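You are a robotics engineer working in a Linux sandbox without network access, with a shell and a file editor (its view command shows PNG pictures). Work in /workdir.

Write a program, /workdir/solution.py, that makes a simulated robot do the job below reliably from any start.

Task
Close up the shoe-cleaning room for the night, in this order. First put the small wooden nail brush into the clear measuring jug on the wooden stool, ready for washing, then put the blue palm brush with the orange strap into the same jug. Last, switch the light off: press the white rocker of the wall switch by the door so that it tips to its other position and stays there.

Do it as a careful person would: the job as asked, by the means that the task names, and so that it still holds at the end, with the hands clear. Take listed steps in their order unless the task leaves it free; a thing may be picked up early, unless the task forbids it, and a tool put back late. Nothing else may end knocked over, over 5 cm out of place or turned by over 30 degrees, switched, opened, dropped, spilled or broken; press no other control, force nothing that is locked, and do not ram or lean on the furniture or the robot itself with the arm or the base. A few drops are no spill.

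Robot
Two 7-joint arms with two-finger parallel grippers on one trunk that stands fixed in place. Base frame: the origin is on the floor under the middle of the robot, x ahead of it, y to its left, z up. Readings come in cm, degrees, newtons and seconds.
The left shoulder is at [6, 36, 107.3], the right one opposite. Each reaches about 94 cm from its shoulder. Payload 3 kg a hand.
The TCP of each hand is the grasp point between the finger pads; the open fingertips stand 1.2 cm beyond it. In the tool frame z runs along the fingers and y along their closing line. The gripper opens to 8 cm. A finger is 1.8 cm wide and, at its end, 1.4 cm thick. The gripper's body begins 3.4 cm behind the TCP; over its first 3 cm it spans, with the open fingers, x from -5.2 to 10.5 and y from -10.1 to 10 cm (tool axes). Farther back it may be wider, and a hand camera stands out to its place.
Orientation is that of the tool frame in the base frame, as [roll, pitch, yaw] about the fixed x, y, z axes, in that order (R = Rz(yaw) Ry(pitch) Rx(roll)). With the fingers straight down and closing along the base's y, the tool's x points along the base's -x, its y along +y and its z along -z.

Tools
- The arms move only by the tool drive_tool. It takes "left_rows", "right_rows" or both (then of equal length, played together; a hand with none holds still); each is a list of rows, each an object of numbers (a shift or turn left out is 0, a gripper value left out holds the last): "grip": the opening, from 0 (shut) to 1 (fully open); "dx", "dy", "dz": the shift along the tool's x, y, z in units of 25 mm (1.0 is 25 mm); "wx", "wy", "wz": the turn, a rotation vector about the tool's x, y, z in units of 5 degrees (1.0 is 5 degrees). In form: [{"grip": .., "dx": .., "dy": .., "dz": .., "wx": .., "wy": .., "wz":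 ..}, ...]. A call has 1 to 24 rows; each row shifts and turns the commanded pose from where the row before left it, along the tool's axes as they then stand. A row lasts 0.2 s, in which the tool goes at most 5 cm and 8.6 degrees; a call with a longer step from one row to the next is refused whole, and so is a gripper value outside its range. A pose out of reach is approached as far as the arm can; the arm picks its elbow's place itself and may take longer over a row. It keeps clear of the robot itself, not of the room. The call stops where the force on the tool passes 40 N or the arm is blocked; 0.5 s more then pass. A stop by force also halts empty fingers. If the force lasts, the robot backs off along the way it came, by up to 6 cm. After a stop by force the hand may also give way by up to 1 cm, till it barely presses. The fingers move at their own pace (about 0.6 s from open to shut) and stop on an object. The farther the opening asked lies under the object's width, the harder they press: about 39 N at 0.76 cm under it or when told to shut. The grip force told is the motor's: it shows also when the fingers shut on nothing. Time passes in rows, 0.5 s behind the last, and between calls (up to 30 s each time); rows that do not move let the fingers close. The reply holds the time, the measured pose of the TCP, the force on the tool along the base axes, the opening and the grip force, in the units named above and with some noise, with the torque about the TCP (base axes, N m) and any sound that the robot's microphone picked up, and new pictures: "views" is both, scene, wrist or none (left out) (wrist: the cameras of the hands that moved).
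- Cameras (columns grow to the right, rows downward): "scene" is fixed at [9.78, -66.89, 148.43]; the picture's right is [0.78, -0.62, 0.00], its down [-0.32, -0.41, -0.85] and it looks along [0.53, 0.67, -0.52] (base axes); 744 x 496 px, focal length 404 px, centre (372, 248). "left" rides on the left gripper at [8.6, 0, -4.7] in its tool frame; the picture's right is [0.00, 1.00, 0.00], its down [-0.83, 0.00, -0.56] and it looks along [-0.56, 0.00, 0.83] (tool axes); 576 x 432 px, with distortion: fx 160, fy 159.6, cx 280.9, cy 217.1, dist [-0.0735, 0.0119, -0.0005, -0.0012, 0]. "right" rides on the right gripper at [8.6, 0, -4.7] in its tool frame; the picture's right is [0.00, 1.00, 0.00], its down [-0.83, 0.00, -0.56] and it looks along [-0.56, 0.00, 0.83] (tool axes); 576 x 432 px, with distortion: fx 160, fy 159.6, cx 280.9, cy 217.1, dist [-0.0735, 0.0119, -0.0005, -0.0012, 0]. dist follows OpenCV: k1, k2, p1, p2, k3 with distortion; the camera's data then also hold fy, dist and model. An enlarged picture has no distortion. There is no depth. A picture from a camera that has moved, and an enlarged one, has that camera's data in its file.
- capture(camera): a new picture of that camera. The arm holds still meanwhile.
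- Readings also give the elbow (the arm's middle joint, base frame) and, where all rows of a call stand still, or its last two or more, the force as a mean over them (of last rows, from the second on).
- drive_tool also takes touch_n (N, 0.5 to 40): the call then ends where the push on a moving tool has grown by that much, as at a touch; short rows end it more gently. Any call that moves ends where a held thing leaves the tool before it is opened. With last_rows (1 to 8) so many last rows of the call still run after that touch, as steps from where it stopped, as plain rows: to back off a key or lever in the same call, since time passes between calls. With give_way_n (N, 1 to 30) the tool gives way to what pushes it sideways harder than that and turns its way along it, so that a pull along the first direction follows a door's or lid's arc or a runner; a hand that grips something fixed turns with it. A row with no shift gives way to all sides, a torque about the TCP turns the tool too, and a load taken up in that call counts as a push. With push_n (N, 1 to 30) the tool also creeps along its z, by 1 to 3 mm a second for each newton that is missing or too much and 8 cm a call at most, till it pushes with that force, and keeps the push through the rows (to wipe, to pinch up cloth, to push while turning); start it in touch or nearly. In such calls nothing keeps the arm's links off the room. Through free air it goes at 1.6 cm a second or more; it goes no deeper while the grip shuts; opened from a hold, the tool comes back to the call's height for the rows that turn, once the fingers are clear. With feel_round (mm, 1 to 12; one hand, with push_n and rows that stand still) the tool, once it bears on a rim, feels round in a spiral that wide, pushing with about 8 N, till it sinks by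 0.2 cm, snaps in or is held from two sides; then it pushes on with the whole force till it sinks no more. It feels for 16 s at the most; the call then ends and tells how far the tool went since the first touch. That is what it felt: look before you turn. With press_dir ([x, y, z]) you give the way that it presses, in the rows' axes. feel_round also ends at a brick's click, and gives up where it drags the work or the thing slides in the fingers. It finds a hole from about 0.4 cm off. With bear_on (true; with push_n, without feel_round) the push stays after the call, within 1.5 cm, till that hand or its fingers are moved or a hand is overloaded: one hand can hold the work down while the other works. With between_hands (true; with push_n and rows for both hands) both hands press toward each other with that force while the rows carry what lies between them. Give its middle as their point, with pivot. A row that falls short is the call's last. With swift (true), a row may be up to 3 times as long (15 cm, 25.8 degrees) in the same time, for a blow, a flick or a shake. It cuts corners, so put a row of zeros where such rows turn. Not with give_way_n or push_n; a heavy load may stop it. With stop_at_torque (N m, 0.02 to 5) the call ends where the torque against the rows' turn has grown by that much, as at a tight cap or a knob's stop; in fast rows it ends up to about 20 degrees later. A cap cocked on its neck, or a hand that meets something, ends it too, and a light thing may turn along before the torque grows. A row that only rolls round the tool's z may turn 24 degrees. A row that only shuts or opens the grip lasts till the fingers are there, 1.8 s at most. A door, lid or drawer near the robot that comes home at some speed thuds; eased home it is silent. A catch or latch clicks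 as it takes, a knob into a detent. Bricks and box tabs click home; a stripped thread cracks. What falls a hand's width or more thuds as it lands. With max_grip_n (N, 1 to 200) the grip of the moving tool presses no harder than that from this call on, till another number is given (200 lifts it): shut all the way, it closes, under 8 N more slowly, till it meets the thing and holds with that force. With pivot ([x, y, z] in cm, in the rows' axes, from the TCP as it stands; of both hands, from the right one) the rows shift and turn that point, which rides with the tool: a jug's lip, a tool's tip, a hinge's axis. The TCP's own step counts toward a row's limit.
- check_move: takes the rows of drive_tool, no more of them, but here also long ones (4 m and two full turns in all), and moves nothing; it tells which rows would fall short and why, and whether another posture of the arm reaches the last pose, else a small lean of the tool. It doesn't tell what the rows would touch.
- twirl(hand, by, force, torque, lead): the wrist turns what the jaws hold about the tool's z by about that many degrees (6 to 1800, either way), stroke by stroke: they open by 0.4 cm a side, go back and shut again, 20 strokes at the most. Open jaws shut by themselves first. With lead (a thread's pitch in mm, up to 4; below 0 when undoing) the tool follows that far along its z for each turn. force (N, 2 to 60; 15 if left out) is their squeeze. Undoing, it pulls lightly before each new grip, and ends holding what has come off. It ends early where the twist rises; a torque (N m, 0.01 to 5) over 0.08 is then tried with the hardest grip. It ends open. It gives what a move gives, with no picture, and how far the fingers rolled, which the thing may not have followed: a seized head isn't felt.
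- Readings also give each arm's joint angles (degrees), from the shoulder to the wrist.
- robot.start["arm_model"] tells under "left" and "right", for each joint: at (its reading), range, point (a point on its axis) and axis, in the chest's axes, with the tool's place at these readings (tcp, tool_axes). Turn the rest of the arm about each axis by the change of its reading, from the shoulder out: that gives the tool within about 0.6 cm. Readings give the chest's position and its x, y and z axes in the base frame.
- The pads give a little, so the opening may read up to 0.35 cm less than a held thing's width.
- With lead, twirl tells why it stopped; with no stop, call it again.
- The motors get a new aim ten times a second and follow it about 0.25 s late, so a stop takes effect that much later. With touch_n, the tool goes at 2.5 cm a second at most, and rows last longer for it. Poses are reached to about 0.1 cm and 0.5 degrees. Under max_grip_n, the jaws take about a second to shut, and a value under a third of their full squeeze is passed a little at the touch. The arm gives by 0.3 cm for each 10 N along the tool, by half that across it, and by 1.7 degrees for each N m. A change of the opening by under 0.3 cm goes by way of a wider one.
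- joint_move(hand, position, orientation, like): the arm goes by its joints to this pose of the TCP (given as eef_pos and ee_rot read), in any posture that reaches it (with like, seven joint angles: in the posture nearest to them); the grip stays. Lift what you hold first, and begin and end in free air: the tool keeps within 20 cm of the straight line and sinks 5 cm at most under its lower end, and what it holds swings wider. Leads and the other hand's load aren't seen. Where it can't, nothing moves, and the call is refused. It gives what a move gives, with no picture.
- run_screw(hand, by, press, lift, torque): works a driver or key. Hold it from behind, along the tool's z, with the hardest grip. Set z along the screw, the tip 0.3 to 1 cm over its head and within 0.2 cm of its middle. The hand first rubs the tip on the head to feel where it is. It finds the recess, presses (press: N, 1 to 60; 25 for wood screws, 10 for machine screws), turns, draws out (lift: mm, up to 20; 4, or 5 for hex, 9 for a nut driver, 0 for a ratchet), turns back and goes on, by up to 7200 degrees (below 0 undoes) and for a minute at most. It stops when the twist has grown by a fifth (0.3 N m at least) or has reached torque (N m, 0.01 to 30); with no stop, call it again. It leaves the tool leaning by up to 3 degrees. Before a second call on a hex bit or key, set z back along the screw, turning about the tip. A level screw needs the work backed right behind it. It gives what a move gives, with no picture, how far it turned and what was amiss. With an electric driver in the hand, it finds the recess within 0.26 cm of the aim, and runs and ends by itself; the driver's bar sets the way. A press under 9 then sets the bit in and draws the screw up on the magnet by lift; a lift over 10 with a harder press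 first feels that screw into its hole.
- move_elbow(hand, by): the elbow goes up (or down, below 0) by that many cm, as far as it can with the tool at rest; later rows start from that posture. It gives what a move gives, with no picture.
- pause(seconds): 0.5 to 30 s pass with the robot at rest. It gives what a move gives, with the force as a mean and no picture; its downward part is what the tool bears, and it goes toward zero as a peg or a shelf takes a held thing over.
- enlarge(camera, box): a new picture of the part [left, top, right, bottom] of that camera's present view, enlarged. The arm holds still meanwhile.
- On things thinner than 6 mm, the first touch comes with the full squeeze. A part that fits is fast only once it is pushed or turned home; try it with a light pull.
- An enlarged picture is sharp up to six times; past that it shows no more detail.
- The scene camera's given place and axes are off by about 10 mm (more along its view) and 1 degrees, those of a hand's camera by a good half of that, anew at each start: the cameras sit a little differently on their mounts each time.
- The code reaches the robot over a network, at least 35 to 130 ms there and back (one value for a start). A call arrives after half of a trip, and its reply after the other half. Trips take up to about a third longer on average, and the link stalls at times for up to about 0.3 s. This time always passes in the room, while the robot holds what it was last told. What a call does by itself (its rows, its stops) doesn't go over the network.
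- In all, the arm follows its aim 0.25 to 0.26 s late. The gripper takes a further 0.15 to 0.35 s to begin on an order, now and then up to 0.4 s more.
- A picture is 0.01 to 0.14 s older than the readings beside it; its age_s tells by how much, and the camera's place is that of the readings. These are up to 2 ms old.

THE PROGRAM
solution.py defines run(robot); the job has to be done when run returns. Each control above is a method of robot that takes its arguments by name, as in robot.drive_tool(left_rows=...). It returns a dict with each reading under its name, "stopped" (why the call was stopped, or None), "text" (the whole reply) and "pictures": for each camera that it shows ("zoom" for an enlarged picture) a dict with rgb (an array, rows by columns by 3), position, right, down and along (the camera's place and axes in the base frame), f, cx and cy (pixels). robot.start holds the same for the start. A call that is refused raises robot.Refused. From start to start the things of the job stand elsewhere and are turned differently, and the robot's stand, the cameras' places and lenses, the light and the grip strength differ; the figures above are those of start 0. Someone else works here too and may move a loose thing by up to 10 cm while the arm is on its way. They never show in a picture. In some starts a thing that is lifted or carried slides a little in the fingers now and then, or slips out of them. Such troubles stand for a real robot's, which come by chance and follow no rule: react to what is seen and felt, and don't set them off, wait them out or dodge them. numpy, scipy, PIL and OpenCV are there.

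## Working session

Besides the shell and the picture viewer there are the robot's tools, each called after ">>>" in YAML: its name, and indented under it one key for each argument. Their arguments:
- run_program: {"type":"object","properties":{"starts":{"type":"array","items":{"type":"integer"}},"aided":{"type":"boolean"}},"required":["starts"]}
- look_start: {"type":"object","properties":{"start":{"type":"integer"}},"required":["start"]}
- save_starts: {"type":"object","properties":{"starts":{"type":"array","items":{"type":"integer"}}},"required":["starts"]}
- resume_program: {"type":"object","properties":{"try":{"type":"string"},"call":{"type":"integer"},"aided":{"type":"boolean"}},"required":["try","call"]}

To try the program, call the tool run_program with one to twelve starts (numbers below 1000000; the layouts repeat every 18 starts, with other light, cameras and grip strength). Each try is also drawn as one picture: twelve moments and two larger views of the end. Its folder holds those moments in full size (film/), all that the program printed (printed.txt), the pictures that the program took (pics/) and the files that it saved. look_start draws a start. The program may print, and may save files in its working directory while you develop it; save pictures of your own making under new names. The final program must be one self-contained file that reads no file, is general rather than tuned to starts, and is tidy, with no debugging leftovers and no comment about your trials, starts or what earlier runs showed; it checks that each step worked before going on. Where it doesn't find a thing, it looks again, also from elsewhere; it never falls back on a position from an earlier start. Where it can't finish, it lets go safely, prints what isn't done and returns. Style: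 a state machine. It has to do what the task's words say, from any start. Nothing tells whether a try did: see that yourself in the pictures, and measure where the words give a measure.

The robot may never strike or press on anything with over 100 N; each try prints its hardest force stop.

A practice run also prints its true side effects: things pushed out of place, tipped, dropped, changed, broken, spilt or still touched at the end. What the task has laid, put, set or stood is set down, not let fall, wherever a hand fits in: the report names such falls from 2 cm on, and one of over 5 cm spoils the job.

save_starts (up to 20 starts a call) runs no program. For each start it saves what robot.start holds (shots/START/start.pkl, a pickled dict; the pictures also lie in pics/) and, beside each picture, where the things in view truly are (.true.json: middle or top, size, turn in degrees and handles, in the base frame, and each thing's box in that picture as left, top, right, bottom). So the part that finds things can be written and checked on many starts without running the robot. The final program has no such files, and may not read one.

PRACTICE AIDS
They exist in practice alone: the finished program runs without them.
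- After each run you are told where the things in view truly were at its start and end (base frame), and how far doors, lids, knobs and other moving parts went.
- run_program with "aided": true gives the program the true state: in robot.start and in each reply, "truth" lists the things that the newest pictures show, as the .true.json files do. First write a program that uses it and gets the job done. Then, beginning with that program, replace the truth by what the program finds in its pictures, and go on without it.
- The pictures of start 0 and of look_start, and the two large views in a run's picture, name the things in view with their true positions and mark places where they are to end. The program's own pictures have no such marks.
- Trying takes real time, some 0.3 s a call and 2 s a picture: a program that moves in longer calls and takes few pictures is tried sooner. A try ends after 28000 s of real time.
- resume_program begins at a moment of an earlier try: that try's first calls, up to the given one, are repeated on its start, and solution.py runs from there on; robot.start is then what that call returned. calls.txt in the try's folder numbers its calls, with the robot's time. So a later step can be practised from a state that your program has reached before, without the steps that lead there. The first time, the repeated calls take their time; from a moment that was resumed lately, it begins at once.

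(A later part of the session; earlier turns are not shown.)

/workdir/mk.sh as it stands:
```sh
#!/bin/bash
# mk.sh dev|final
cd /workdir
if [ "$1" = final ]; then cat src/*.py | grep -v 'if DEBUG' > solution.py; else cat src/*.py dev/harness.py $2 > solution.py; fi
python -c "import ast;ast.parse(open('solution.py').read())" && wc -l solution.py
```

```bash
cd /workdir; cat src/00_head.py src/60_arm.py
```

```text
"""Close up the shoe-cleaning room: both brushes into the jug, then the light off.

All lengths are in cm and all angles in radians unless a name says degrees.
Places are in the robot's base frame. A pose is a 4 x 4 matrix.
"""
import contextlib
import itertools
from typing import NamedTuple

import cv2
import numpy as np
from scipy.optimize import least_squares
from scipy.spatial.transform import Rotation

HANDS = ("left", "right")
UP = np.array([0.0, 0.0, 1.0])
FINGERS_DOWN = np.diag([-1.0, 1.0, -1.0])


class Trouble(Exception):
    """A step cannot be done as things stand."""


# ---------------------------------------------------------------- geometry

def turn(axis, angle):
    """Rotation matrices about the x, y or z axis."""
    return Rotation.from_rotvec(np.multiply.outer(angle, np.eye(3)["xyz".index(axis)])).as_matrix()


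def make_pose(position, axes):
    position, axes = np.asarray(position, float), np.asarray(axes, float)
    pose = np.zeros(np.broadcast_shapes(position.shape[:-1], axes.shape[:-2]) + (4, 4))
    pose[..., :3, :3], pose[..., :3, 3], pose[..., 3, 3] = axes, position, 1.0
    return pose


def shifted(pose, shift):
    """The pose moved by a shift along the base axes."""
    return make_pose(pose[..., :3, 3] + shift, pose[..., :3, :3])


def place(pose, points):
    """Points of a pose's own frame in the outer frame."""
    return points @ np.swapaxes(pose[..., :3, :3], -1, -2) + pose[..., None, :3, 3]


def unit(vector):
    return vector / np.linalg.norm(vector, axis=-1, keepdims=True)


def heading(pose):
    """The bearing of a pose's x axis."""
    return np.arctan2(pose[1, 0], pose[0, 0])


def excess(value, limit, scale):
    """The cost of a value that lies over its limit."""
    return (np.maximum(value - limit, 0) / scale) ** 2


def gap(a, b):
    """Distance and angle between two poses."""
    return (np.linalg.norm(a[:3, 3] - b[:3, 3]),
            Rotation.from_matrix(a[:3, :3].T @ b[:3, :3]).magnitude())


def between(a, b, step, degrees):
    """Evenly spaced poses after a, up to and including b."""
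    distance, angle = gap(a, b)
    count = max(1, int(np.ceil(max(distance / step, np.degrees(angle) / degrees))))
    share = np.arange(1, count + 1)[:, None] / count
    spin = Rotation.from_matrix(a[:3, :3].T @ b[:3, :3]).as_rotvec()
    return make_pose(a[:3, 3] + share * (b[:3, 3] - a[:3, 3]),
                     a[:3, :3] @ Rotation.from_rotvec(share * spin).as_matrix())


def corners(low, high):
    return np.array(list(itertools.product(*zip(low, high))), float)


def corner_distance(aside, over):
    """Signed distance to a square corner, from the signed distances to its two faces."""
    return np.hypot(np.maximum(aside, 0), np.maximum(over, 0)) + np.minimum(np.maximum(aside, over), 0)


def box_distance(points, low, high):
    """Signed distance from points to a box along the axes."""
    out = np.maximum(np.asarray(low) - points, points - np.asarray(high))
    return np.linalg.norm(np.maximum(out, 0), axis=-1) + np.minimum(out.max(axis=-1), 0)


# ---------------------------------------------------------------- the robot

FULL_OPENING = 8.0
WRIST_BACK, WRIST_ASIDE, WRIST_RADIUS = 20.7, 8.8, 6.5
UPPER_ARM, FOREARM = 32.7, 39.3
PLATFORM = ((-60.0, -50.0, 0.0), (17.0, 50.0, 74.0))  # the robot's own table, with all under it
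REST_PLACE, REST_JOINTS = np.array([42.0, 30.0, 112.0]), [0, -35, 0, 145, 0, 70, 0]


class Arm:
    """One arm with its gripper."""

    def __init__(self, robot, name):
        self.robot, self.name = robot, name
        self.readings = robot.start
        self.shoulder = np.add(robot.start["chest position"], robot.start["arm_model"][name]["point"][0])
        self.side = np.sign(self.shoulder[1])
        self.aim = self.pose()

    def reading(self, name):
        return self.readings[f"{self.name}_{name}"]

    def pose(self):
        return make_pose(self.reading("eef_pos"),
                         Rotation.from_euler("xyz", self.reading("ee_rot"), degrees=True).as_matrix())

    def holding(self):
        return 1.5 < self.reading("width") < FULL_OPENING - 1.0 and self.reading("grip_force") > 5.0

    def easy_yaw(self, positions):
        """The yaw of the hand at which its last joint stands in the middle of its range."""
        x, y, _ = np.moveaxis(positions - self.shoulder, -1, 0)
        return np.arctan2(y, x) - self.side * np.pi / 4

    def twist(self, poses):
        """How far the hand is turned from its easy yaw."""
        spin = poses[..., :3, :3] @ FINGERS_DOWN
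        yaw = np.arctan2(spin[..., 1, 0] - spin[..., 0, 1], spin[..., 0, 0] + spin[..., 1, 1])
        return (yaw - self.easy_yaw(poses[..., :3, 3]) + np.pi) % (2 * np.pi) - np.pi

    def strain(self, poses):
        """A cost that grows as the arm nears the ends of its joints or its own table; zero where it is at ease."""
        fingers = poses[..., :3, 2]
        flange = poses[..., :3, 3] - WRIST_BACK * fingers - self.shoulder
        lean = np.arctan2(np.sum(fingers[..., :2] * unit(flange[..., :2]), axis=-1), -fingers[..., 2])
        out = np.linalg.norm(flange[..., :2], axis=-1) - WRIST_ASIDE * np.cos(lean)
        up = flange[..., 2] - WRIST_ASIDE * np.sin(lean)
        span = np.hypot(out, up)
        bend = np.arccos(np.minimum((span ** 2 + FOREARM ** 2 - UPPER_ARM ** 2) / (2 * span * FOREARM), 1.0))
        backward = np.degrees(bend + lean - np.arctan2(up, out))
        wrist = self.shoulder + np.concatenate([out[..., None] * unit(flange[..., :2]), up[..., None]], axis=-1)
        return (excess(span, 66, 3) + excess(backward, 93, 15) + excess(np.degrees(np.abs(self.twist(poses))), 110, 25)
                + excess(-box_distance(wrist, *PLATFORM), -11.0, 1.5))

    def rows(self, path):
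        rows = []
        for start, end in zip([self.aim, *path], path):
            step = np.linalg.inv(start) @ end
            values = np.append(step[:3, 3] / 2.5, Rotation.from_matrix(step[:3, :3]).as_rotvec(degrees=True) / 5)
            rows.append(dict(zip(("dx", "dy", "dz", "wx", "wy", "wz"), values.tolist())))
        return rows

    def can_follow(self, waypoints):
        reply = self.robot.check_move(**{f"{self.name}_rows": self.rows(waypoints)})
        if DEBUG: LOG.append(('check', self.name, reply["text"][:250]))
        return "fall short" not in reply["text"]

    def drive(self, rows, **options):
        self.readings = self.robot.drive_tool(**{f"{self.name}_rows": rows}, **options)

    def try_move(self, waypoints, step=4.0, **options):
        """Go through the waypoints in straight lines; tells whether the hand got there unhindered."""
        if gap(self.aim, self.pose())[0] > 0.2:
            self.aim = self.pose()
        path = [pose for start, end in zip([self.aim, *waypoints], waypoints) if max(gap(start, end)) > 1e-3
                for pose in between(start, end, step, 7.0)]
        for first in range(0, len(path), 24):
            part = path[first:first + 24]
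            self.drive(self.rows(part), **options)
            distance, angle = gap(self.pose(), part[-1])
            if self.readings["stopped"] or distance > 1.0 or angle > np.radians(4):
                self.aim = self.pose()
                return False
            self.aim = part[-1]
        return True

    def hindrance(self):
        return self.readings["stopped"] or "the arm fell short"

    def move(self, waypoints, step=4.0, **options):
        if not self.try_move(waypoints, step, **options):
            raise Trouble(f"the {self.name} hand did not get there: {self.hindrance()}")

    def unwind(self):
        """At rest, bring the elbow back over the shoulder if it has crept round. The hand ends where it is."""
        if abs(self.reading("joint angles")[0]) > 25:
            with contextlib.suppress(self.robot.Refused):
                self.readings = self.robot.joint_move(hand=self.name, position=self.reading("eef_pos"),
                                                      orientation=self.reading("ee_rot"), like=REST_JOINTS)
                self.aim = self.pose()

    def set_opening(self, opening):
        self.drive([{"grip": min(opening / FULL_OPENING, 1.0)}])


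class Eyes:
    """The scene camera and the cameras on the hands."""

    def __init__(self, robot, arms):
        self.robot = robot
        self.arms = {arm.name: arm for arm in arms}
        self.wide = {name: View(Camera(), robot.start["pictures"][name]) for name in ("scene", *self.arms)}
        self.mounts = {arm.name: np.linalg.inv(arm.pose()) @ self.wide[arm.name].told for arm in arms}
        self.trusted = []  # the names of the cameras whose mounts have been measured

    def look(self, points, names=None):
        """Enlarged pictures round these points, from those of the cameras that face them."""
        views = []
        for name in names or self.trusted:
            wide = self.wide[name]
            if name in self.arms:
                wide.told = self.arms[name].pose() @ self.mounts[name]
            pixels = np.clip(wide.project(points), 0, wide.size)
            low, high = pixels.min(axis=0), pixels.max(axis=0)
            if np.all(high - low > 4):
                half = wide.size / 2 * max(1 / 6, *((high - low) / wide.size))
                middle = np.clip((low + high) / 2, half, wide.size - half)
                reply = self.robot.enlarge(camera=name, box=[int(edge) for edge in (*middle - half, *middle + half)])
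                views.append(View(wide.camera, reply["pictures"]["zoom"]))
        return views

    def light_level(self):
        return self.robot.capture(camera="scene")["pictures"]["scene"]["rgb"].mean()
```

```bash
cd /workdir; cat src/80_job.py
```

```text
# ---------------------------------------------------------------- the job

BRUSHES = (NAIL_BRUSH, PALM_BRUSH)
MOST_BALKS, MOST_SETBACKS, MOST_STEPS = 3, 14, 160
TOUCH = 3.0
IN_JUG = "in the jug"


def pitched(degrees):
    """The fingers, from straight down, raised toward the wall."""
    return turn("y", -np.radians(degrees)) @ FINGERS_DOWN


def region(centre, half):
    return corners(centre - half, centre + half)


def lookouts(arm, stool):
    """Two places over the stool from which a hand's camera sees it from different sides."""
    for aside, yaw, pitch in ((10.0, -50, 0), (5.0, 50, 20)):
        yield make_pose(stool.middle + (0.0, arm.side * aside, 38.0),
                        turn("z", arm.side * np.radians(yaw)) @ FINGERS_DOWN @ turn("y", np.radians(pitch)))


class Job:
    """A state machine: each state is a method that returns the next state, or None at the end."""

    def __init__(self, robot):
        self.arms = [Arm(robot, name) for name in HANDS]
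        self.eyes = Eyes(robot, self.arms)
        self.room = Room()
        self.arm = self.arms[1]
        self.brush = self.grasp = self.release = self.held = None
        self.spare_place = None  # the pose in which the hand can set down what it holds
        self.in_jug = set()
        self.balked = []  # grasps that the arm could not carry through
        self.lit_level = robot.start["pictures"]["scene"]["rgb"].mean()
        self.light_off = False

    def run(self):
        state, steps, setbacks = self.survey, 0, 0
        while state is not None:
            steps += 1
            if steps > MOST_STEPS or setbacks > MOST_SETBACKS:
                state = self.give_up
            try:
                state = state()
            except (Trouble, self.eyes.robot.Refused) as trouble:
                print(f"{state.__name__}: {trouble}")
                setbacks += 1
                state = None if state == self.give_up else self.recover
        for brush in BRUSHES:
            if brush not in self.in_jug:
                print(f"Not done: the {brush.name} is not in the jug.")
        print("Done: both brushes are in the jug and the light is off." if self.light_off
              else "Not done: the light is still on.")

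    # ------------------------------------------------------------ moving

    def bulk(self, arm):
        """The points of a hand and of what it holds, in the tool's frame."""
        if arm is self.arm and self.held is not None:
            return np.vstack([hand_points(arm.reading("width")), place(self.held, self.brush.body)])
        return OPEN_HAND

    def travel(self, arm, goal, **options):
        arm.move(self.room.route(arm, arm.aim, goal, self.bulk(arm)), **options)

    def rest(self, arm):
        """Take a hand out of the way, to where its camera overlooks the stool."""
        goal = make_pose(REST_PLACE * (1, arm.side, 1), FINGERS_DOWN)
        if self.room.switch is None:
            arm.move([make_pose(np.maximum(arm.aim[:3, 3], goal[:3, 3] * UP - 15), arm.aim[:3, :3]), goal])
        elif max(gap(arm.aim, goal)) > 0.5:
            self.travel(arm, goal)
        arm.unwind()

    def take_arm(self, arm):
        if arm is not self.arm:
            self.rest(self.arm)
        self.arm = arm

    def reach_over(self, arm, pose, opening):
        self.take_arm(arm)
        self.travel(arm, pose)
        arm.set_opening(opening)

    def lower(self, waypoints, step, slack):
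        """Come down gently; tells whether the hand got to the end, or within the slack of its height."""
        return (self.arm.try_move(waypoints, step, touch_n=TOUCH)
                or abs(self.arm.aim[2, 3] - waypoints[-1][2, 3]) < slack)

    def let_go(self):
        """Open the fingers by no more than it takes to free them."""
        if self.arm.reading("grip_force") > 5.0:
            opening = min(self.arm.reading("width") + RELEASE_OPENING, FULL_OPENING)
            self.arm.drive([{"grip": opening / FULL_OPENING}, {}, {}, {}])
        self.held = None

    def set_down(self):
        self.travel(self.arm, self.spare_place, step=3.0)
        self.arm.try_move([shifted(self.spare_place, -0.3 * UP)], 0.4, touch_n=TOUCH)
        self.let_go()

    # ------------------------------------------------------------ looking

    def stool_views(self, names=None):
        return self.eyes.look(self.room.stool.corners(rise=JUG_HEIGHT, margin=2.0), names)

    def search(self, name, finder):
        """Seek a thing on the stool, from where the cameras are and then from elsewhere."""
        found = finder(self.stool_views())
        for arm in self.arms:
            for pose in lookouts(arm, self.room.stool):
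                if found is None:
                    self.take_arm(arm)
                    self.travel(arm, pose)
                    found = finder(self.stool_views())
        if found is None:
            raise Trouble(f"the {name} is not to be seen")
        return found

    def track_jug(self):
        """Look whether the jug has been moved; tells whether it was seen."""
        stool, last = self.room.stool, self.room.jug
        jug = find_jug(self.eyes.look(region(last[:3, 3] + 7 * UP, (11, 11, 8))), stool, last)
        if jug is None or gap(jug, last)[0] > 2.0:
            jug = find_jug(self.stool_views(), stool, last)
        self.room.jug = last if jug is None else jug
        return jug is not None

    def track_brush(self):
        """Look whether the brush that is to be taken has been moved."""
        last = self.room.lying[self.brush]
        pose = refind_brush(self.brush, self.eyes.look(region(last[:3, 3], (7, 7, 3))), last)
        if pose is None:
            pose = self.whereabouts(self.brush, self.stool_views())
        if pose is None or pose is IN_JUG:
            raise Trouble(f"the {self.brush.name} is out of sight")
        self.room.lying[self.brush] = pose

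    def whereabouts(self, brush, views):
        """The pose of a brush that lies beside the jug or on its rim, IN_JUG, or None."""
        def beside_jug(pose):
            return pose is not None and np.linalg.norm((pose - jug)[:2, 3]) > JUG_FOOT + 1.0

        stool, jug = self.room.stool, self.room.jug
        pose = find_brush(brush, views, stool)
        if beside_jug(pose):
            return pose
        pose = find_brush(brush, views, stool, JUG_HEIGHT)
        if pose is not None and jug_distance(pose[:3, 3], jug) < 4.0:
            return pose
        if brush in self.in_jug or shows_in_jug(brush, views, jug) > 5.0:
            return IN_JUG
        pose = find_brush(brush, views, stool, upturned=True)
        return pose if beside_jug(pose) else None

    # ------------------------------------------------------------ states

    def survey(self):
        """Find the stool, and measure the cameras' mounts on the marks in its top."""
        reach = corners((*ARMS_REACH[0], STOOL_HEIGHT), (*ARMS_REACH[1], STOOL_HEIGHT))
        overviews = self.eyes.look(reach, HANDS)
        stool = find_stool(overviews, STOOL_HEIGHT)
        if stool is None:
            raise Trouble("the stool is not to be seen")
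        top = stool.corners(margin=4.0)
        views = self.eyes.look(top, ("right", "left", "scene"))
        for view in views:
            measure_tint(view, stool)
        for arm in self.arms:
            arm.move([make_pose((stool.middle[0], arm.aim[1, 3], 100.0), FINGERS_DOWN)])
            for pose in lookouts(arm, stool):
                arm.move([pose])
                views += self.eyes.look(top, [arm.name])
            self.rest(arm)
        agreeing = calibrate(views, stool)
        self.eyes.trusted = [name for name, wide in self.eyes.wide.items() if wide.camera in agreeing]
        if not set(HANDS) <= set(self.eyes.trusted):
            raise Trouble("the hands' cameras do not agree on the stool")
        self.room.stool = find_stool(overviews, stool.height) or stool
        return self.locate_switch

    def locate_switch(self):
        """Find the switch, and with it the wall, and see which half of the rocker stands out."""
        nearest = self.room.stool.high[0] - 2.0
        wall = corners((nearest + 10, *WALL_PATCH[0]), (nearest + 10, *WALL_PATCH[1]))
        self.take_arm(self.arms[1])
        views = []
        for y, z in ((-32, 130), (-12, 118), (-22, 112), (-5, 130), (-40, 118)):
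            self.arm.move([make_pose((min(nearest - 15, 50.0), y, z), pitched(45))])
            views = views[-1:] + self.eyes.look(wall, [self.arm.name])
            guess, clarity = find_switch(views, nearest) if len(views) == 2 else (None, 0.0)
            if clarity > 0.55:
                break
        else:
            raise Trouble("the switch is not to be seen")
        views = []
        for aside in (13.0, -13.0):
            self.arm.move([make_pose(guess + (-17.0, aside, 6.0), pitched(45))])
            views += self.eyes.look(region(guess, 6.0), [self.arm.name])
        switch, proud_half, fit = fit_rocker(views, guess)
        if fit < 0.55:
            raise Trouble("the rocker is not to be made out")
        self.room.switch, self.room.proud_half = switch, proud_half
        return self.take_stock

    def take_stock(self):
        """See where the jug and the brushes are, and choose what is to be done next."""
        room = self.room
        self.rest(self.arm)
        room.jug = self.search("jug", lambda views: find_jug(views, room.stool, room.jug))
        room.lying = {}
        for brush in BRUSHES:
            where = self.search(brush.name, lambda views: self.whereabouts(brush, views))
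            if where is IN_JUG:
                self.in_jug.add(brush)
            else:
                self.in_jug.discard(brush)
                room.lying[brush] = where
        self.brush = next(iter(room.lying), None)
        return self.press_switch if self.brush is None else self.approach

    def approach(self):
        """Choose a grasp that an arm can carry through, and go to over it."""
        room = self.room
        if len(self.balked) >= MOST_BALKS:
            self.balked.clear()
            return self.push_clear

        def feasible(grasp):
            arm, width = grasp.arm, 2 * self.brush.half[1]
            bulk = np.vstack([hand_points(width), place(grasp.held, self.brush.body)])
            there = room.route(arm, arm.aim, grasp.pose, OPEN_HAND) + [grasp.pose]
            return room.passable(arm, there) and first_feasible(
                plan_releases(room, arm, self.brush, grasp.held, width, grasp.pose),
                lambda release: room.passable(arm, there + room.route(arm, grasp.pose, release.pose, bulk)
                                              + [release.pose]), tries=6) is not None

        grasps = sorted(plan_grasps(room, self.arms, self.brush, room.lying[self.brush]),
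                        key=lambda grasp: grasp.cost + 4.0 * sum(alike(grasp, other) for other in self.balked))
        self.grasp = first_feasible(grasps, feasible)
        if self.grasp is None:
            return self.push_clear
        self.reach_over(self.grasp.arm, self.grasp.pose, self.grasp.opening)
        return self.close_in

    def push_clear(self):
        """Push a brush that the fingers cannot get round to where there is room for them."""
        room = self.room
        jug, pose = room.jug, room.lying[self.brush]
        push = first_feasible(plan_pushes(room, self.arms, self.brush, pose), lambda push: room.passable(
            push.arm,
            room.route(push.arm, push.arm.aim, push.pose, OPEN_HAND) + [push.pose, shifted(push.pose, push.shift)]))
        if push is None:
            raise Trouble(f"there is no way to get at the {self.brush.name}")
        self.reach_over(push.arm, push.pose, FULL_OPENING)
        self.track_jug()
        self.track_brush()
        if max(gap(room.jug, jug)[0], gap(room.lying[self.brush], pose)[0]) > 0.8:
            return self.approach
        arm, start, end = push.arm, push.pose, shifted(push.pose, push.shift)
        if not self.lower([start], 0.4, 0.8):
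            raise Trouble(f"the finger did not get to the {self.brush.name}: {arm.hindrance()}")
        if push.on_top:
            arm.try_move([shifted(arm.aim, push.shift)], 0.12, push_n=TOUCH, press_dir=(-start[2, :3]).tolist())
            arm.move([shifted(end, 2.0 * UP), shifted(start, 2.0 * UP)], 1.0)
        else:
            arm.try_move([end], 0.4, touch_n=TOUCH)
            arm.move([start], 1.0)
        return self.take_stock

    def close_in(self):
        """Come down round the brush in two stages, looking before each whether all is still in place."""
        for rise, step in ((3.5, 1.0), (0.0, 0.4)):
            self.track_jug()
            self.track_brush()
            grasp = same_plan(plan_grasps(self.room, [self.arm], self.brush, self.room.lying[self.brush]), self.grasp)
            if grasp is None:
                return self.approach
            self.grasp = grasp
            above = make_pose((*grasp.pose[:2, 3], self.arm.aim[2, 3]), grasp.pose[:3, :3])
            if not self.lower([above, shifted(grasp.pose, rise * UP)], step, 0.4):
                self.balked.append(grasp)
                raise Trouble(f"the fingers did not get round the {self.brush.name}: {self.arm.hindrance()}")
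        return self.pick_up

    def pick_up(self):
        """Shut the fingers and lift the brush a little, out from under the jug's rim."""
        arm = self.arm
        arm.set_opening(0.0)
        if arm.holding():
            self.held = self.grasp.held
            del self.room.lying[self.brush]
            self.spare_place = plan_side_step(self.room, self.brush, arm.aim, self.bulk(arm))
            arm.move([shifted(arm.aim, UP), shifted(self.spare_place, 3.0 * UP)], 1.0)
        if not arm.holding():
            raise Trouble(f"the {self.brush.name} is not in the fingers")
        return self.carry

    def releases(self):
        return plan_releases(self.room, self.arm, self.brush, self.held, self.arm.reading("width"), self.arm.aim)

    def carry(self):
        """Bring the brush to over the jug."""
        self.release = first_feasible(self.releases(), lambda release: self.room.passable(
            self.arm, self.room.route(self.arm, self.arm.aim, release.pose, self.bulk(self.arm)) + [release.pose]))
        if self.release is None:
            return self.put_back
        self.travel(self.arm, self.release.pose, step=3.0)
        return self.take_aim

    def take_aim(self):
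        """See where the jug is and how the brush lies in the fingers by now."""
        if not self.track_jug():
            for pose in lookouts(self.arm, self.room.stool):
                self.travel(self.arm, pose, step=3.0)
                if self.track_jug():
                    return self.carry
            return self.put_back
        tool = self.arm.pose()
        views = self.eyes.look(region((tool @ self.held)[:3, 3], self.brush.half[0] + 1.5))
        held = find_held_brush(self.brush, views, tool, self.held)
        if held is None:
            return self.put_back
        self.held = held
        self.release = same_plan(self.releases(), self.release)
        return self.carry if self.release is None else self.put_in

    def put_in(self):
        """Lower the brush into the jug as far as the fingers go, and let go of it there."""
        arm, goal, jug = self.arm, self.release.pose, self.room.jug
        arm.move([make_pose((*goal[:2, 3], arm.aim[2, 3]), goal[:3, :3])], 1.0)
        if not self.lower([goal], 0.4, 1.0):
            raise Trouble(f"the {self.brush.name} did not go in: {arm.hindrance()}")
        if self.track_jug() and gap(self.room.jug, jug)[0] > 1.5:
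            return self.carry
        self.let_go()
        arm.move([shifted(arm.aim, 4.0 * UP)], 1.0)
        return self.check_jug

    def put_back(self):
        """Set the brush down where it was taken, to take it afresh."""
        self.set_down()
        self.balked.append(self.grasp)
        raise Trouble(f"the {self.brush.name} could not be brought into the jug as it was held")

    def check_jug(self):
        """Look down into the jug."""
        self.arm.set_opening(FULL_OPENING)
        self.arm.move([shifted(self.arm.aim, 6.0 * UP)])
        views = self.eyes.look(region(self.room.jug[:3, 3] + 6 * UP, 7.0))
        if self.whereabouts(self.brush, views) is IN_JUG:
            self.in_jug.add(self.brush)
            self.balked.clear()
        return self.take_stock

    def press_switch(self):
        """Creep onto the half of the rocker that stands out till it clicks, and see the room go dark."""
        self.take_arm(self.arms[1])
        arm, axes = self.arm, pitched(70)
        edge = axes @ (-0.9, 0.0, 1.2)  # the edge of the fingertips that meets the rocker
        flush = make_pose(self.room.switch + self.room.proud_half * 0.7 * ROCKER_HALF_HEIGHT * UP - edge, axes)
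        arm.set_opening(0.0)
        arm.move([shifted(flush, (-15.0, 0, 0)), shifted(flush, (-4.0, 0, 0))])
        arm.move([shifted(flush, (-1.3, 0, 0))], 0.3, touch_n=TOUCH)
        for depth in np.arange(-1.2, 0.7, 0.1):
            moved = arm.try_move([shifted(flush, (depth, 0, 0))], touch_n=5.0)
            if not moved or "click" in str(arm.readings.get("heard")) or arm.reading("wrist_force")[0] < -5.0:
                break
        arm.move([shifted(arm.aim, (-8.0, 0, 0))], 2.0)
        self.rest(arm)
        self.light_off = self.eyes.light_level() < 0.5 * self.lit_level
        if not self.light_off:
            self.room.switch = None
            raise Trouble("the light did not go out")
        return None

    def recover(self):
        """Get clear of whatever is near, and take the job up again where it stands."""
        if self.room.stool is None or self.room.switch is None:
            for arm in self.arms:
                self.rest(arm)
            return self.survey if self.room.stool is None else self.locate_switch
        self.arm.drive([{}])
        if self.held is not None and self.arm.holding():
            return self.carry
        self.let_go()
        return self.take_stock

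    def give_up(self):
        """Set down what is held, and draw the hands back."""
        if self.held is not None and self.arm.holding():
            self.set_down()
        self.let_go()
        for arm in self.arms:
            self.rest(arm)
        return None


def run(robot):
    Job(robot).run()
```

```bash
cd /workdir; cat src/70_plan.py; cat dev/harness.py
```

```text
# ---------------------------------------------------------------- room for the hand

WALL_BEHIND_ROCKER = 1.3
DOOR_CORNER = np.array([-10.7, -19.3])  # from the switch to the corner of the door's frame, which juts from the wall
HAND_RADIUS = 11.5
RELEASE_OPENING = 0.7
PUSH_RUN_UP, PUSH_LENGTH = 1.3, 5.0


def surface(low, high):
    """Points about a centimetre apart on the faces of a box."""
    points = np.array(list(itertools.product(
        *(np.linspace(a, b, int(np.ceil((b - a) / 1.2)) + 1) for a, b in zip(low, high)))))
    return points[box_distance(points, low, high) > -1e-6]


HAND_BODY = np.vstack([surface(*box) for box in (
    ((-1.9, -10.15, -4.5), (1.9, 10.15, -3.4)),  # front of the gripper
    ((-2.8, -10.3, -11.0), (2.8, 10.3, -5.5)),  # its back
    ((-5.25, -1.6, -8.2), (-3.0, 1.6, -4.5)),  # box on its side
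    ((7.5, -1.3, -8.4), (11.0, 1.3, -4.8)),  # camera
    ((3.0, -0.8, -10.0), (7.5, 0.8, -6.5)),  # camera's stalk
    ((-4.4, -9.0, -15.2), (4.4, 9.0, -11.2)),  # flange
)])
WRIST_RING = np.array([(WRIST_ASIDE * np.cos(a), WRIST_ASIDE * np.sin(a), -WRIST_BACK)
                       for a in np.radians(range(0, 360, 30))])


def hand_points(opening):
    fingers = [(x, side * (opening / 2 + outer * np.interp(z, (-2.3, 1.2), (2.6, 1.45))), z)
               for x in (-1.0, 1.0) for side in (-1, 1) for outer in (0, 1) for z in np.linspace(-3.4, 1.2, 10)]
    return np.vstack([fingers, HAND_BODY])


OPEN_HAND = hand_points(FULL_OPENING)


class Room:
    """Where things were last seen."""

    def __init__(self):
        self.stool = self.switch = self.proud_half = self.jug = None
        self.lying = {}

    def fixed_clearance(self, poses, points):
        """How far these points of the tool, and the wrist, stay from the wall, the door and the robot's table."""
        def wall_distance(spots):
            x, y = np.moveaxis(spots[..., :2] - self.switch[:2], -1, 0)
            return np.minimum(WALL_BEHIND_ROCKER - x, corner_distance(DOOR_CORNER[0] - x, y - DOOR_CORNER[1]))

        spots = place(poses, points)
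        wrist = wall_distance(poses[..., :3, 3] - WRIST_BACK * poses[..., :3, 2]) - WRIST_RADIUS
        return np.minimum(np.minimum(wall_distance(spots), box_distance(spots, *PLATFORM)).min(axis=-1), wrist)

    def crowding(self, poses, points, brush, from_above=True):
        """A cost for the hand coming close to anything but this brush at these poses."""
        spots = place(poses, points)
        clearances = [self.fixed_clearance(poses, points), jug_distance(spots, self.jug, from_above).min(axis=-1),
                      jug_distance(place(poses, WRIST_RING), self.jug).min(axis=-1) - WRIST_RADIUS]
        clearances += [other.distance(spots, pose).min(axis=-1) + 1.0
                       for other, pose in self.lying.items() if other is not brush]
        return sum(excess(-room, -3.0, 1.0) + excess(-room, -1.0, 0.2) for room in clearances)

    def raised(self, pose, points):
        """The pose, lifted where need be till these points of the tool pass over the jug."""
        lowest = place(pose, points)[:, 2].min()
        return shifted(pose, max(self.stool.height + JUG_HEIGHT + 3.0 - lowest, 0.0) * UP)

    def route(self, arm, start, goal, points):
        """Waypoints over the jug to the goal, or to over it. The hand turns upright, well over the stool."""
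        start, goal = self.raised(start, points), self.raised(goal, points)
        distance, angle = gap(start, goal)
        if distance < 5.0 and angle < np.radians(12):
            return [start, goal]
        ends, room, to_door = [], HAND_RADIUS + 2.5, unit(np.array([1.0, -1.0]))
        for pose in (start, goal):
            spot = pose[:3, 3].copy()
            spot[:2] = np.clip(spot[:2], self.stool.low + 9.0, self.stool.high - 9.0)
            spot[0] = np.clip(spot[0], PLATFORM[1][0] + room, self.switch[0] - room)
            spot[:2] -= to_door * max(room + to_door @ (spot[:2] - self.switch[:2] - DOOR_CORNER), 0.0)
            out = spot[:2] - arm.shoulder[:2]
            spot[:2] = arm.shoulder[:2] + unit(out) * np.clip(np.linalg.norm(out), 30.0, 68.0)
            ends.append(np.append(spot, arm.easy_yaw(pose[:3, 3]) + arm.twist(pose)))
        upright = [self.raised(make_pose(spot, turn("z", yaw) @ FINGERS_DOWN), points)
                   for *spot, yaw in np.linspace(*ends, 3)]
        return [start, make_pose(upright[0][:3, 3], start[:3, :3]), *upright,
                make_pose(upright[-1][:3, 3], goal[:3, :3]), goal]

    def passable(self, arm, waypoints):
        """Whether an arm can go through these waypoints without its hand meeting what is fixed."""
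        path = np.concatenate([between(start, end, 2.0, 7.0) for start, end in zip(waypoints, waypoints[1:])])
        return self.fixed_clearance(path, OPEN_HAND).min() > 0.5 and arm.can_follow(waypoints)


class Plan(NamedTuple):
    """A pose of one hand, with its opening and the pose that the brush has in it."""
    cost: float
    arm: Arm
    pose: np.ndarray
    opening: float
    held: np.ndarray


class Push(NamedTuple):
    """A pose of one open hand, the shift with which it pushes from there, and whether from on top of the brush."""
    cost: float
    arm: Arm
    pose: np.ndarray
    shift: np.ndarray
    on_top: bool


def plan_grasps(room, arms, brush, pose):
    """Ways to take a brush that lies at this pose across its back, the best first.

    Where the jug or the wall is in the way, the hand leans along the brush, takes it toward one
    end, and comes a little askew.
    """
    frame, corner = brush.footprint(pose)
    opening = min(2 * corner[1] + 2.8, FULL_OPENING)
    points = hand_points(opening)
    flip, pitch, end, skew, roll = np.transpose(list(itertools.product(
        (0, 1), np.linspace(-2 / 3, 1, 6), np.linspace(-1, 1, 5), np.linspace(-1, 1, 5), (-1, 0, 1))))
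    level = frame[:3, :3] @ turn("z", np.pi * flip) @ FINGERS_DOWN
    axes = (turn("z", np.radians(20) * skew) @ level
            @ turn("x", np.radians(8) * roll) @ turn("y", np.radians(45) * pitch))
    spots = frame[:3, 3] + (corner[0] - 2.0) * end[:, None] * level[:, :, 0]
    spots[:, 2] = np.maximum(pose[2, 3] - 0.1, room.stool.height + 0.5 - (axes[:, 2] @ points.T).min(axis=1))
    poses = make_pose(spots, axes)
    held = np.linalg.inv(poses) @ pose
    cost = (1.5 * pitch ** 2 + 1.5 * end ** 2 + 2.5 * skew ** 2 + 1.5 * roll ** 2
            + excess(spots[:, 2] - pose[2, 3], 0.4, 0.3) + room.crowding(poses, points, brush)
            + excess(-brush.distance(place(poses, points), pose).min(axis=1), -0.6, 0.2))
    over_jug = room.jug[:3, 3] + JUG_HEIGHT * UP
    plans = []
    for arm in arms:
        release = make_pose(over_jug, turn("z", arm.easy_yaw(over_jug)) @ FINGERS_DOWN)
        travel = np.linalg.norm(pose[:3, 3] - arm.shoulder) / 100 + np.abs(arm.twist(poses)) / 10
        total = cost + arm.strain(poses) + min(arm.strain(release), 8.0) / 2 + travel
        plans += [Plan(total[k], arm, poses[k], opening, held[k]) for k in np.flatnonzero(total < 30)]
    return sorted(plans, key=lambda plan: plan.cost)


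def plan_side_step(room, brush, pose, points):
    """The pose close by from which these points of the tool can rise without brushing the jug."""
    shifts = level_grid((-4, -4), (4.1, 4.1), 0.0, 0.5).reshape(-1, 3)
    poses = shifted(pose, shifts)
    cost = (2.0 * np.linalg.norm(shifts, axis=1) + room.crowding(poses, points, brush)
            + excess(-room.stool.inset(poses[:, :3, 3]), -2.0, 0.5))
    return poses[cost.argmin()]


def plan_releases(room, arm, brush, held, width, start):
    """Ways to hold the brush as deep in the jug as the fingers go, the best first."""
    load = place(held, brush.body)
    points = np.vstack([load, hand_points(width + RELEASE_OPENING)])
    near = points[points[:, 2] > -9.0]
    heights = JUG_HEIGHT + np.arange(-3.0, 4.0, 0.25)
    yaws = make_pose(room.jug[:3, 3], turn("z", arm.easy_yaw(room.jug[:3, 3]) + np.radians(range(-150, 151, 15))))
    plans = []
    for pitch, roll in itertools.product((-20, -10, 0, 10, 20), (-8, 0, 8)):
        axes = FINGERS_DOWN @ turn("x", np.radians(roll)) @ turn("y", np.radians(pitch))
        hanging = load @ axes.T
        middle = (hanging.min(axis=0) + hanging.max(axis=0)) / 2
        poses = make_pose([(*-share * middle[:2], height) for share in (1.0, 0.8, 0.6) for height in heights], axes)
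        depth = JUG_HEIGHT - poses[:, 2, 3] - hanging[:, 2].min()
        cost = (excess(-mouth_distance(place(poses, near)).min(axis=1), -0.75, 0.2) + excess(-depth, -2.0, 0.5)
                + excess(-mouth_distance(place(poses, load)).min(axis=1), -1.2, 0.4)
                - 0.5 * depth + (pitch / 15) ** 2 + (roll / 8) ** 2)
        poses = yaws @ poses[cost.argmin()]
        total = (cost.min() + arm.strain(poses) + excess(-room.fixed_clearance(poses, points), -3.0, 0.5)
                 + 0.5 * np.abs(arm.twist(poses) - arm.twist(start)))
        plans += [Plan(total[k], arm, poses[k], width + RELEASE_OPENING, held) for k in np.flatnonzero(total < 20)]
    return sorted(plans, key=lambda plan: plan.cost)


def plan_pushes(room, arms, brush, pose):
    """Ways to shift a brush along or across itself with one finger, to where it can be taken; the best first.

    The finger pushes from behind or, where it cannot get there, bears on top of the brush.
    """
    def clearance(at):
        body = place(at, brush.body)
        return min([jug_distance(body, room.jug, from_above=False).min()] + [
            other.distance(body, lies).min() for other, lies in room.lying.items() if other is not brush])

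    frame, corner = brush.footprint(pose)
    yaw, pitch, side = np.transpose(list(itertools.product(range(0, 360, 15), range(-30, 46, 15), (-1, 1))))
    axes = frame[:3, :3] @ turn("z", np.radians(yaw)) @ FINGERS_DOWN @ turn("y", np.radians(pitch))
    lowest = (axes[:, 2] @ OPEN_HAND.T).min(axis=1)
    tips = np.column_stack([-0.6 * np.sign(pitch), side * (FULL_OPENING / 2 + 0.7), np.full(len(side), 1.0)])
    tips = np.einsum("kij,kj->ki", axes, tips)
    pushes = []
    for axis, sign in itertools.product((0, 1), (-1, 1)):
        way = sign * frame[:3, axis]
        end = shifted(pose, PUSH_LENGTH * way)
        if (min(clearance(at) for at in between(pose, end, 1.0, 7.0)) < min(clearance(pose), 0.5) - 0.4
                or room.stool.inset(end[:3, 3]) < min(room.stool.inset(pose[:3, 3]) - 0.5, 6.0)):
            continue
        gain = min([grasp.cost for grasp in plan_grasps(room, arms, brush, end)[:1]] + [30.0])
        touches = [(frame[:3, 3] - (corner[axis] + 1.0 + PUSH_RUN_UP) * way, 0.8 - corner[2], False)]
        touches += [(pose[:3, 3] + along * (corner[0] - 2.0) * frame[:3, 0], corner[2], True) for along in (-1, 0, 1)]
        for spot, rise, on_top in touches:
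            spots = spot - tips
            spots[:, 2] = frame[2, 3] + rise - lowest
            poses, shift = make_pose(spots, axes), (PUSH_LENGTH + PUSH_RUN_UP * (not on_top)) * way
            cost = (gain + 12.0 * on_top + (pitch / 30) ** 2 + excess(tips[:, 2] - lowest, 1.2, 0.1)
                    + room.crowding(poses, OPEN_HAND, brush))
            if not on_top:
                cost += excess(-brush.distance(place(poses, OPEN_HAND), pose).min(axis=1), -0.6, 0.2)
            for k in np.flatnonzero(cost < 60):
                path = shifted(poses[k], np.outer((0, 0.5, 1), shift))
                total = cost[k] + room.crowding(path[1:], OPEN_HAND, brush, from_above=False).max()
                pushes += [Push(total + arm.strain(path).max(), arm, poses[k], shift, on_top) for arm in arms]
    return sorted((push for push in pushes if push.cost < 60), key=lambda push: push.cost)


def alike(plan, other):
    return plan.arm is other.arm and gap(plan.pose, other.pose)[1] < np.radians(9)


def first_feasible(plans, feasible, tries=40):
    """The first plan that passes the test; those much like one that failed are skipped."""
    failed = []
    for plan in plans:
        if len(failed) == tries:
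            break
        if not any(alike(plan, other) for other in failed):
            if feasible(plan):
                return plan
            failed.append(plan)
    return None


def same_plan(plans, old):
    """The plan that stands where an earlier one did, and is not much worse, or None."""
    close = [(gap(plan.pose, old.pose), plan) for plan in plans if plan.arm is old.arm and plan.cost < old.cost + 4.0]
    close = [(distance + 10 * angle, plan) for (distance, angle), plan in close
             if distance < 1.0 and angle < np.radians(6)]
    return min(close, key=lambda item: item[0])[1] if close else None




# ================================================================ development harness
DEBUG = True; VERBOSE = False
LOG = []; LAST = []; HOOK = None
import pickle as _pk, time as _time, traceback as _tb
np.set_printoptions(precision=2, suppress=True, linewidth=200)
_plain_run = run
def run(robot):
    out = open('log.txt', 'w'); shots = []; now = {'truth': {}, 't': 0, 'state': '', 'calls': 0}
    def note(*a): print(f"[{now['t']:.0f}s c{now['calls']}]", *a, file=out, flush=True)
    def wrap(name):
        f = getattr(robot, name)
        def g(**k):
            try: r = f(**k)
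            except robot.Refused as e:
                now['calls'] += 1; note('   ! REFUSED', name, str(e)[:200]); raise
            now['calls'] += 1
            if name == 'joint_move': note('   ! joint_move', k['hand'], np.round(r[k['hand'] + '_joint angles']), r['t'] - now['t'])
            for t in r.get('truth', []) or []: now['truth'][t['name']] = t
            now['t'] = r.get('t', now['t'])
            if 'push_n' in k: note('   ! wipe', r.get(job.arm.name + '_eef_pos'), r.get(job.arm.name + '_wrist_force'))
            if r.get('stopped') or r.get('heard'): note('   !', name, r.get('stopped'), r.get('heard'), {h: (r.get(h+'_eef_pos'), r.get(h+'_width')) for h in HANDS if h+'_rows' in k})
            if name == 'drive_tool' and job.held is not None and NAMES[job.brush] in now['truth']:
                h = job.arm.name; t = now['truth'][NAMES[job.brush]]
                R = Rotation.from_euler('xyz', r[h+'_ee_rot'], degrees=True).as_matrix()
                note('       inhand', (np.array(t['centre']) - r[h+'_eef_pos']) @ R, 'tilt', t.get('tilt'), 'yaw', t.get('yaw'), 'rot', r[h+'_ee_rot'], 'w', r[h+'_width'], 'g', r[h+'_grip_force'])
            if name == 'enlarge':
                p = dict(r['pictures']['zoom']); p['rgb'] = cv2.imencode('.png', p['rgb'])[1]
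                shots.append(dict(cam=k['camera'], state=now['state'], call=now['calls'], pic=p, truth=r.get('truth'), jug=job.room.jug, brush=job.brush and job.brush.name, held=job.held,
                                  tool={a.name: a.pose() for a in job.arms}))
            return r
        return g
    start0 = robot.start
    if len(start0.get('pictures') or {}) < 3 or 'arm_model' not in start0:
        start0 = dict(robot.pause(seconds=0.5))
        start0['pictures'] = {n: robot.capture(camera=n)['pictures'][n] for n in ('scene', 'left', 'right')}
        start0['arm_model'] = {h: {'point': [[6.0, s * 36.0, 0.0]]} for h, s in (('left', 1), ('right', -1))}
    class P:
        start = start0; Refused = robot.Refused
    for n in ('drive_tool', 'enlarge', 'capture', 'check_move', 'pause', 'joint_move'): setattr(P, n, staticmethod(wrap(n)))
    job = Job(P)
    NAMES = {NAIL_BRUSH: 'nail brush', PALM_BRUSH: 'blue palm brush'}
    def report():
        T = now['truth']; room = job.room
        for l in LOG: note('    ', *l)
        LOG.clear()
        if room.jug is not None and 'measuring jug' in T:
            j = T['measuring jug']; a = np.radians(j['yaw'])
            note('     jug', room.jug[:2, 3], 'err', room.jug[:2, 3] - (j['centre'][:2] - 1.5 * np.array([np.cos(a), np.sin(a)])), round((np.degrees(heading(room.jug) - a) + 180) % 360 - 180, 1), 'tilt', j.get('tilt'))
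        for b, p in room.lying.items():
            if NAMES[b] in T:
                t = T[NAMES[b]]; note('    ', b.name, p[:3, 3], 'up', round(p[2, 2], 2), 'err', p[:2, 3] - t['centre'][:2], round((np.degrees(heading(p)) - t['yaw'] + 90) % 180 - 90, 1), 'true z', t['centre'][2], t.get('tilt'))
        if job.held is not None:
            p = job.arm.pose() @ job.held; t = T.get(NAMES[job.brush], {})
            note('     held', job.held[:3, 3], 'pitch', round(np.degrees(np.arcsin(job.held[2, 0]))), 'at', p[:3, 3], 'true', t.get('centre'), t.get('tilt'))
    def trace(name):
        f = getattr(job, name)
        def g():
            now['state'] = name; t0 = _time.process_time()
            try:
                return f()
            except Exception as e:
                note('  TROUBLE', repr(e))
                if not isinstance(e, Trouble): note(_tb.format_exc())
                raise
            finally:
                a = job.arm
                note(name, f'cpu {_time.process_time() - t0:.1f}', a.name, a.reading('eef_pos'), a.reading('ee_rot'), 'w', a.reading('width'), 'q', np.round(a.reading('joint angles')).astype(int), 'aimerr', np.round(a.pose()[:3, 3] - a.aim[:3, 3], 2))
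                if name == 'approach' and job.grasp: note('     grasp cost', round(job.grasp.cost, 1), job.grasp.pose[:3, 3], 'tilt', round(np.degrees(np.arccos(min(1, -job.grasp.pose[2, 2])))))
                if name in ('carry', 'take_aim') and job.release: note('     release cost', round(job.release.cost, 1), job.release.pose[:3, 3])
                if name == 'locate_switch': note('     switch', job.room.switch, job.room.proud_half, now['truth'].get('light switch rocker', {}).get('pivot'))
                if name == 'survey' and job.room.stool: note('     stool', job.room.stool.low, job.room.stool.high, job.room.stool.height)
                report()
        g.__name__ = name
        setattr(job, name, g)
    for n in STATES:
        if hasattr(job, n): trace(n)
    if HOOK: HOOK(job, now, note, robot)
    try:
        job.run()
    finally:
        s = job.room.stool
        _pk.dump(dict(shots=shots, cams={n: (v.camera.mount_error, v.camera.tint) for n, v in job.eyes.wide.items()}, stool=s and (s.low, s.high, s.height), switch=job.room.switch), open('dump.pkl', 'wb'))
STATES = 'survey locate_switch take_stock approach close_in pick_up carry take_aim put_in check_jug press_switch recover give_up push_clear put_back'.split()
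```

```bash
cd /workdir; ./mk.sh dev; ls runs/022_start59; sed -n 60,80p runs/022_start59/calls.txt | cut -c1-200
```

```text
1622 solution.py
calls.txt
dump.pkl
film
film.png
log.txt
pics
printed.txt
solution.py
60 73.8 s drive_tool
61 73.8 s enlarge
62 74.0 s enlarge
63 74.1 s enlarge
64 74.9 s enlarge
65 75.0 s enlarge
66 75.1 s enlarge
67 75.5 s enlarge
68 75.6 s enlarge
69 75.8 s enlarge
70 79.7 s drive_tool
71 79.8 s enlarge
72 79.9 s enlarge
73 80.0 s enlarge
74 80.7 s enlarge
75 80.9 s enlarge
76 81.0 s enlarge
77 81.3 s enlarge
78 81.5 s enlarge
79 81.6 s enlarge
80 85.4 s drive_tool
```

>>> resume_program:
  try: "022_start59"
  call: 70
  aided: true

```text
start 59: the program ran to its end; ended at 1134 s after 721 calls; force stops 0; side effects: jug was pushed out of place; picture: runs/024_start59/film.png
truly, at the start (base frame, cm): nail brush middle [42.5, -27.0, 51.7], turned -117.0 degrees; measuring jug middle [56.5, 2.1, 57.2], turned 143.0 degrees; blue palm brush middle [28.2, -1.7, 51.4], turned 8.0 degrees; light switch rocker middle [78.6, -20.0, 119.3], turned to 7.0 degrees (shut -7.0, open 7.0)
truly, at the end (base frame, cm): nail brush middle [64.1, 1.0, 52.6], turned -75.0 degrees; measuring jug middle [62.3, 1.4, 57.2], turned 156.0 degrees; blue palm brush middle [64.2, 1.5, 55.8], turned 21.0 degrees; light switch rocker middle [78.6, -20.0, 119.3], turned to -6.9 degrees (shut -7.0, open 7.0)
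truly, parts that move: light switch rocker turns from -7 (shut) to 7 (open) degrees: 7 at the start, -6.9 to 7 on the way, -6.9 at the end
Done: both brushes are in the jug and the light is off.
```

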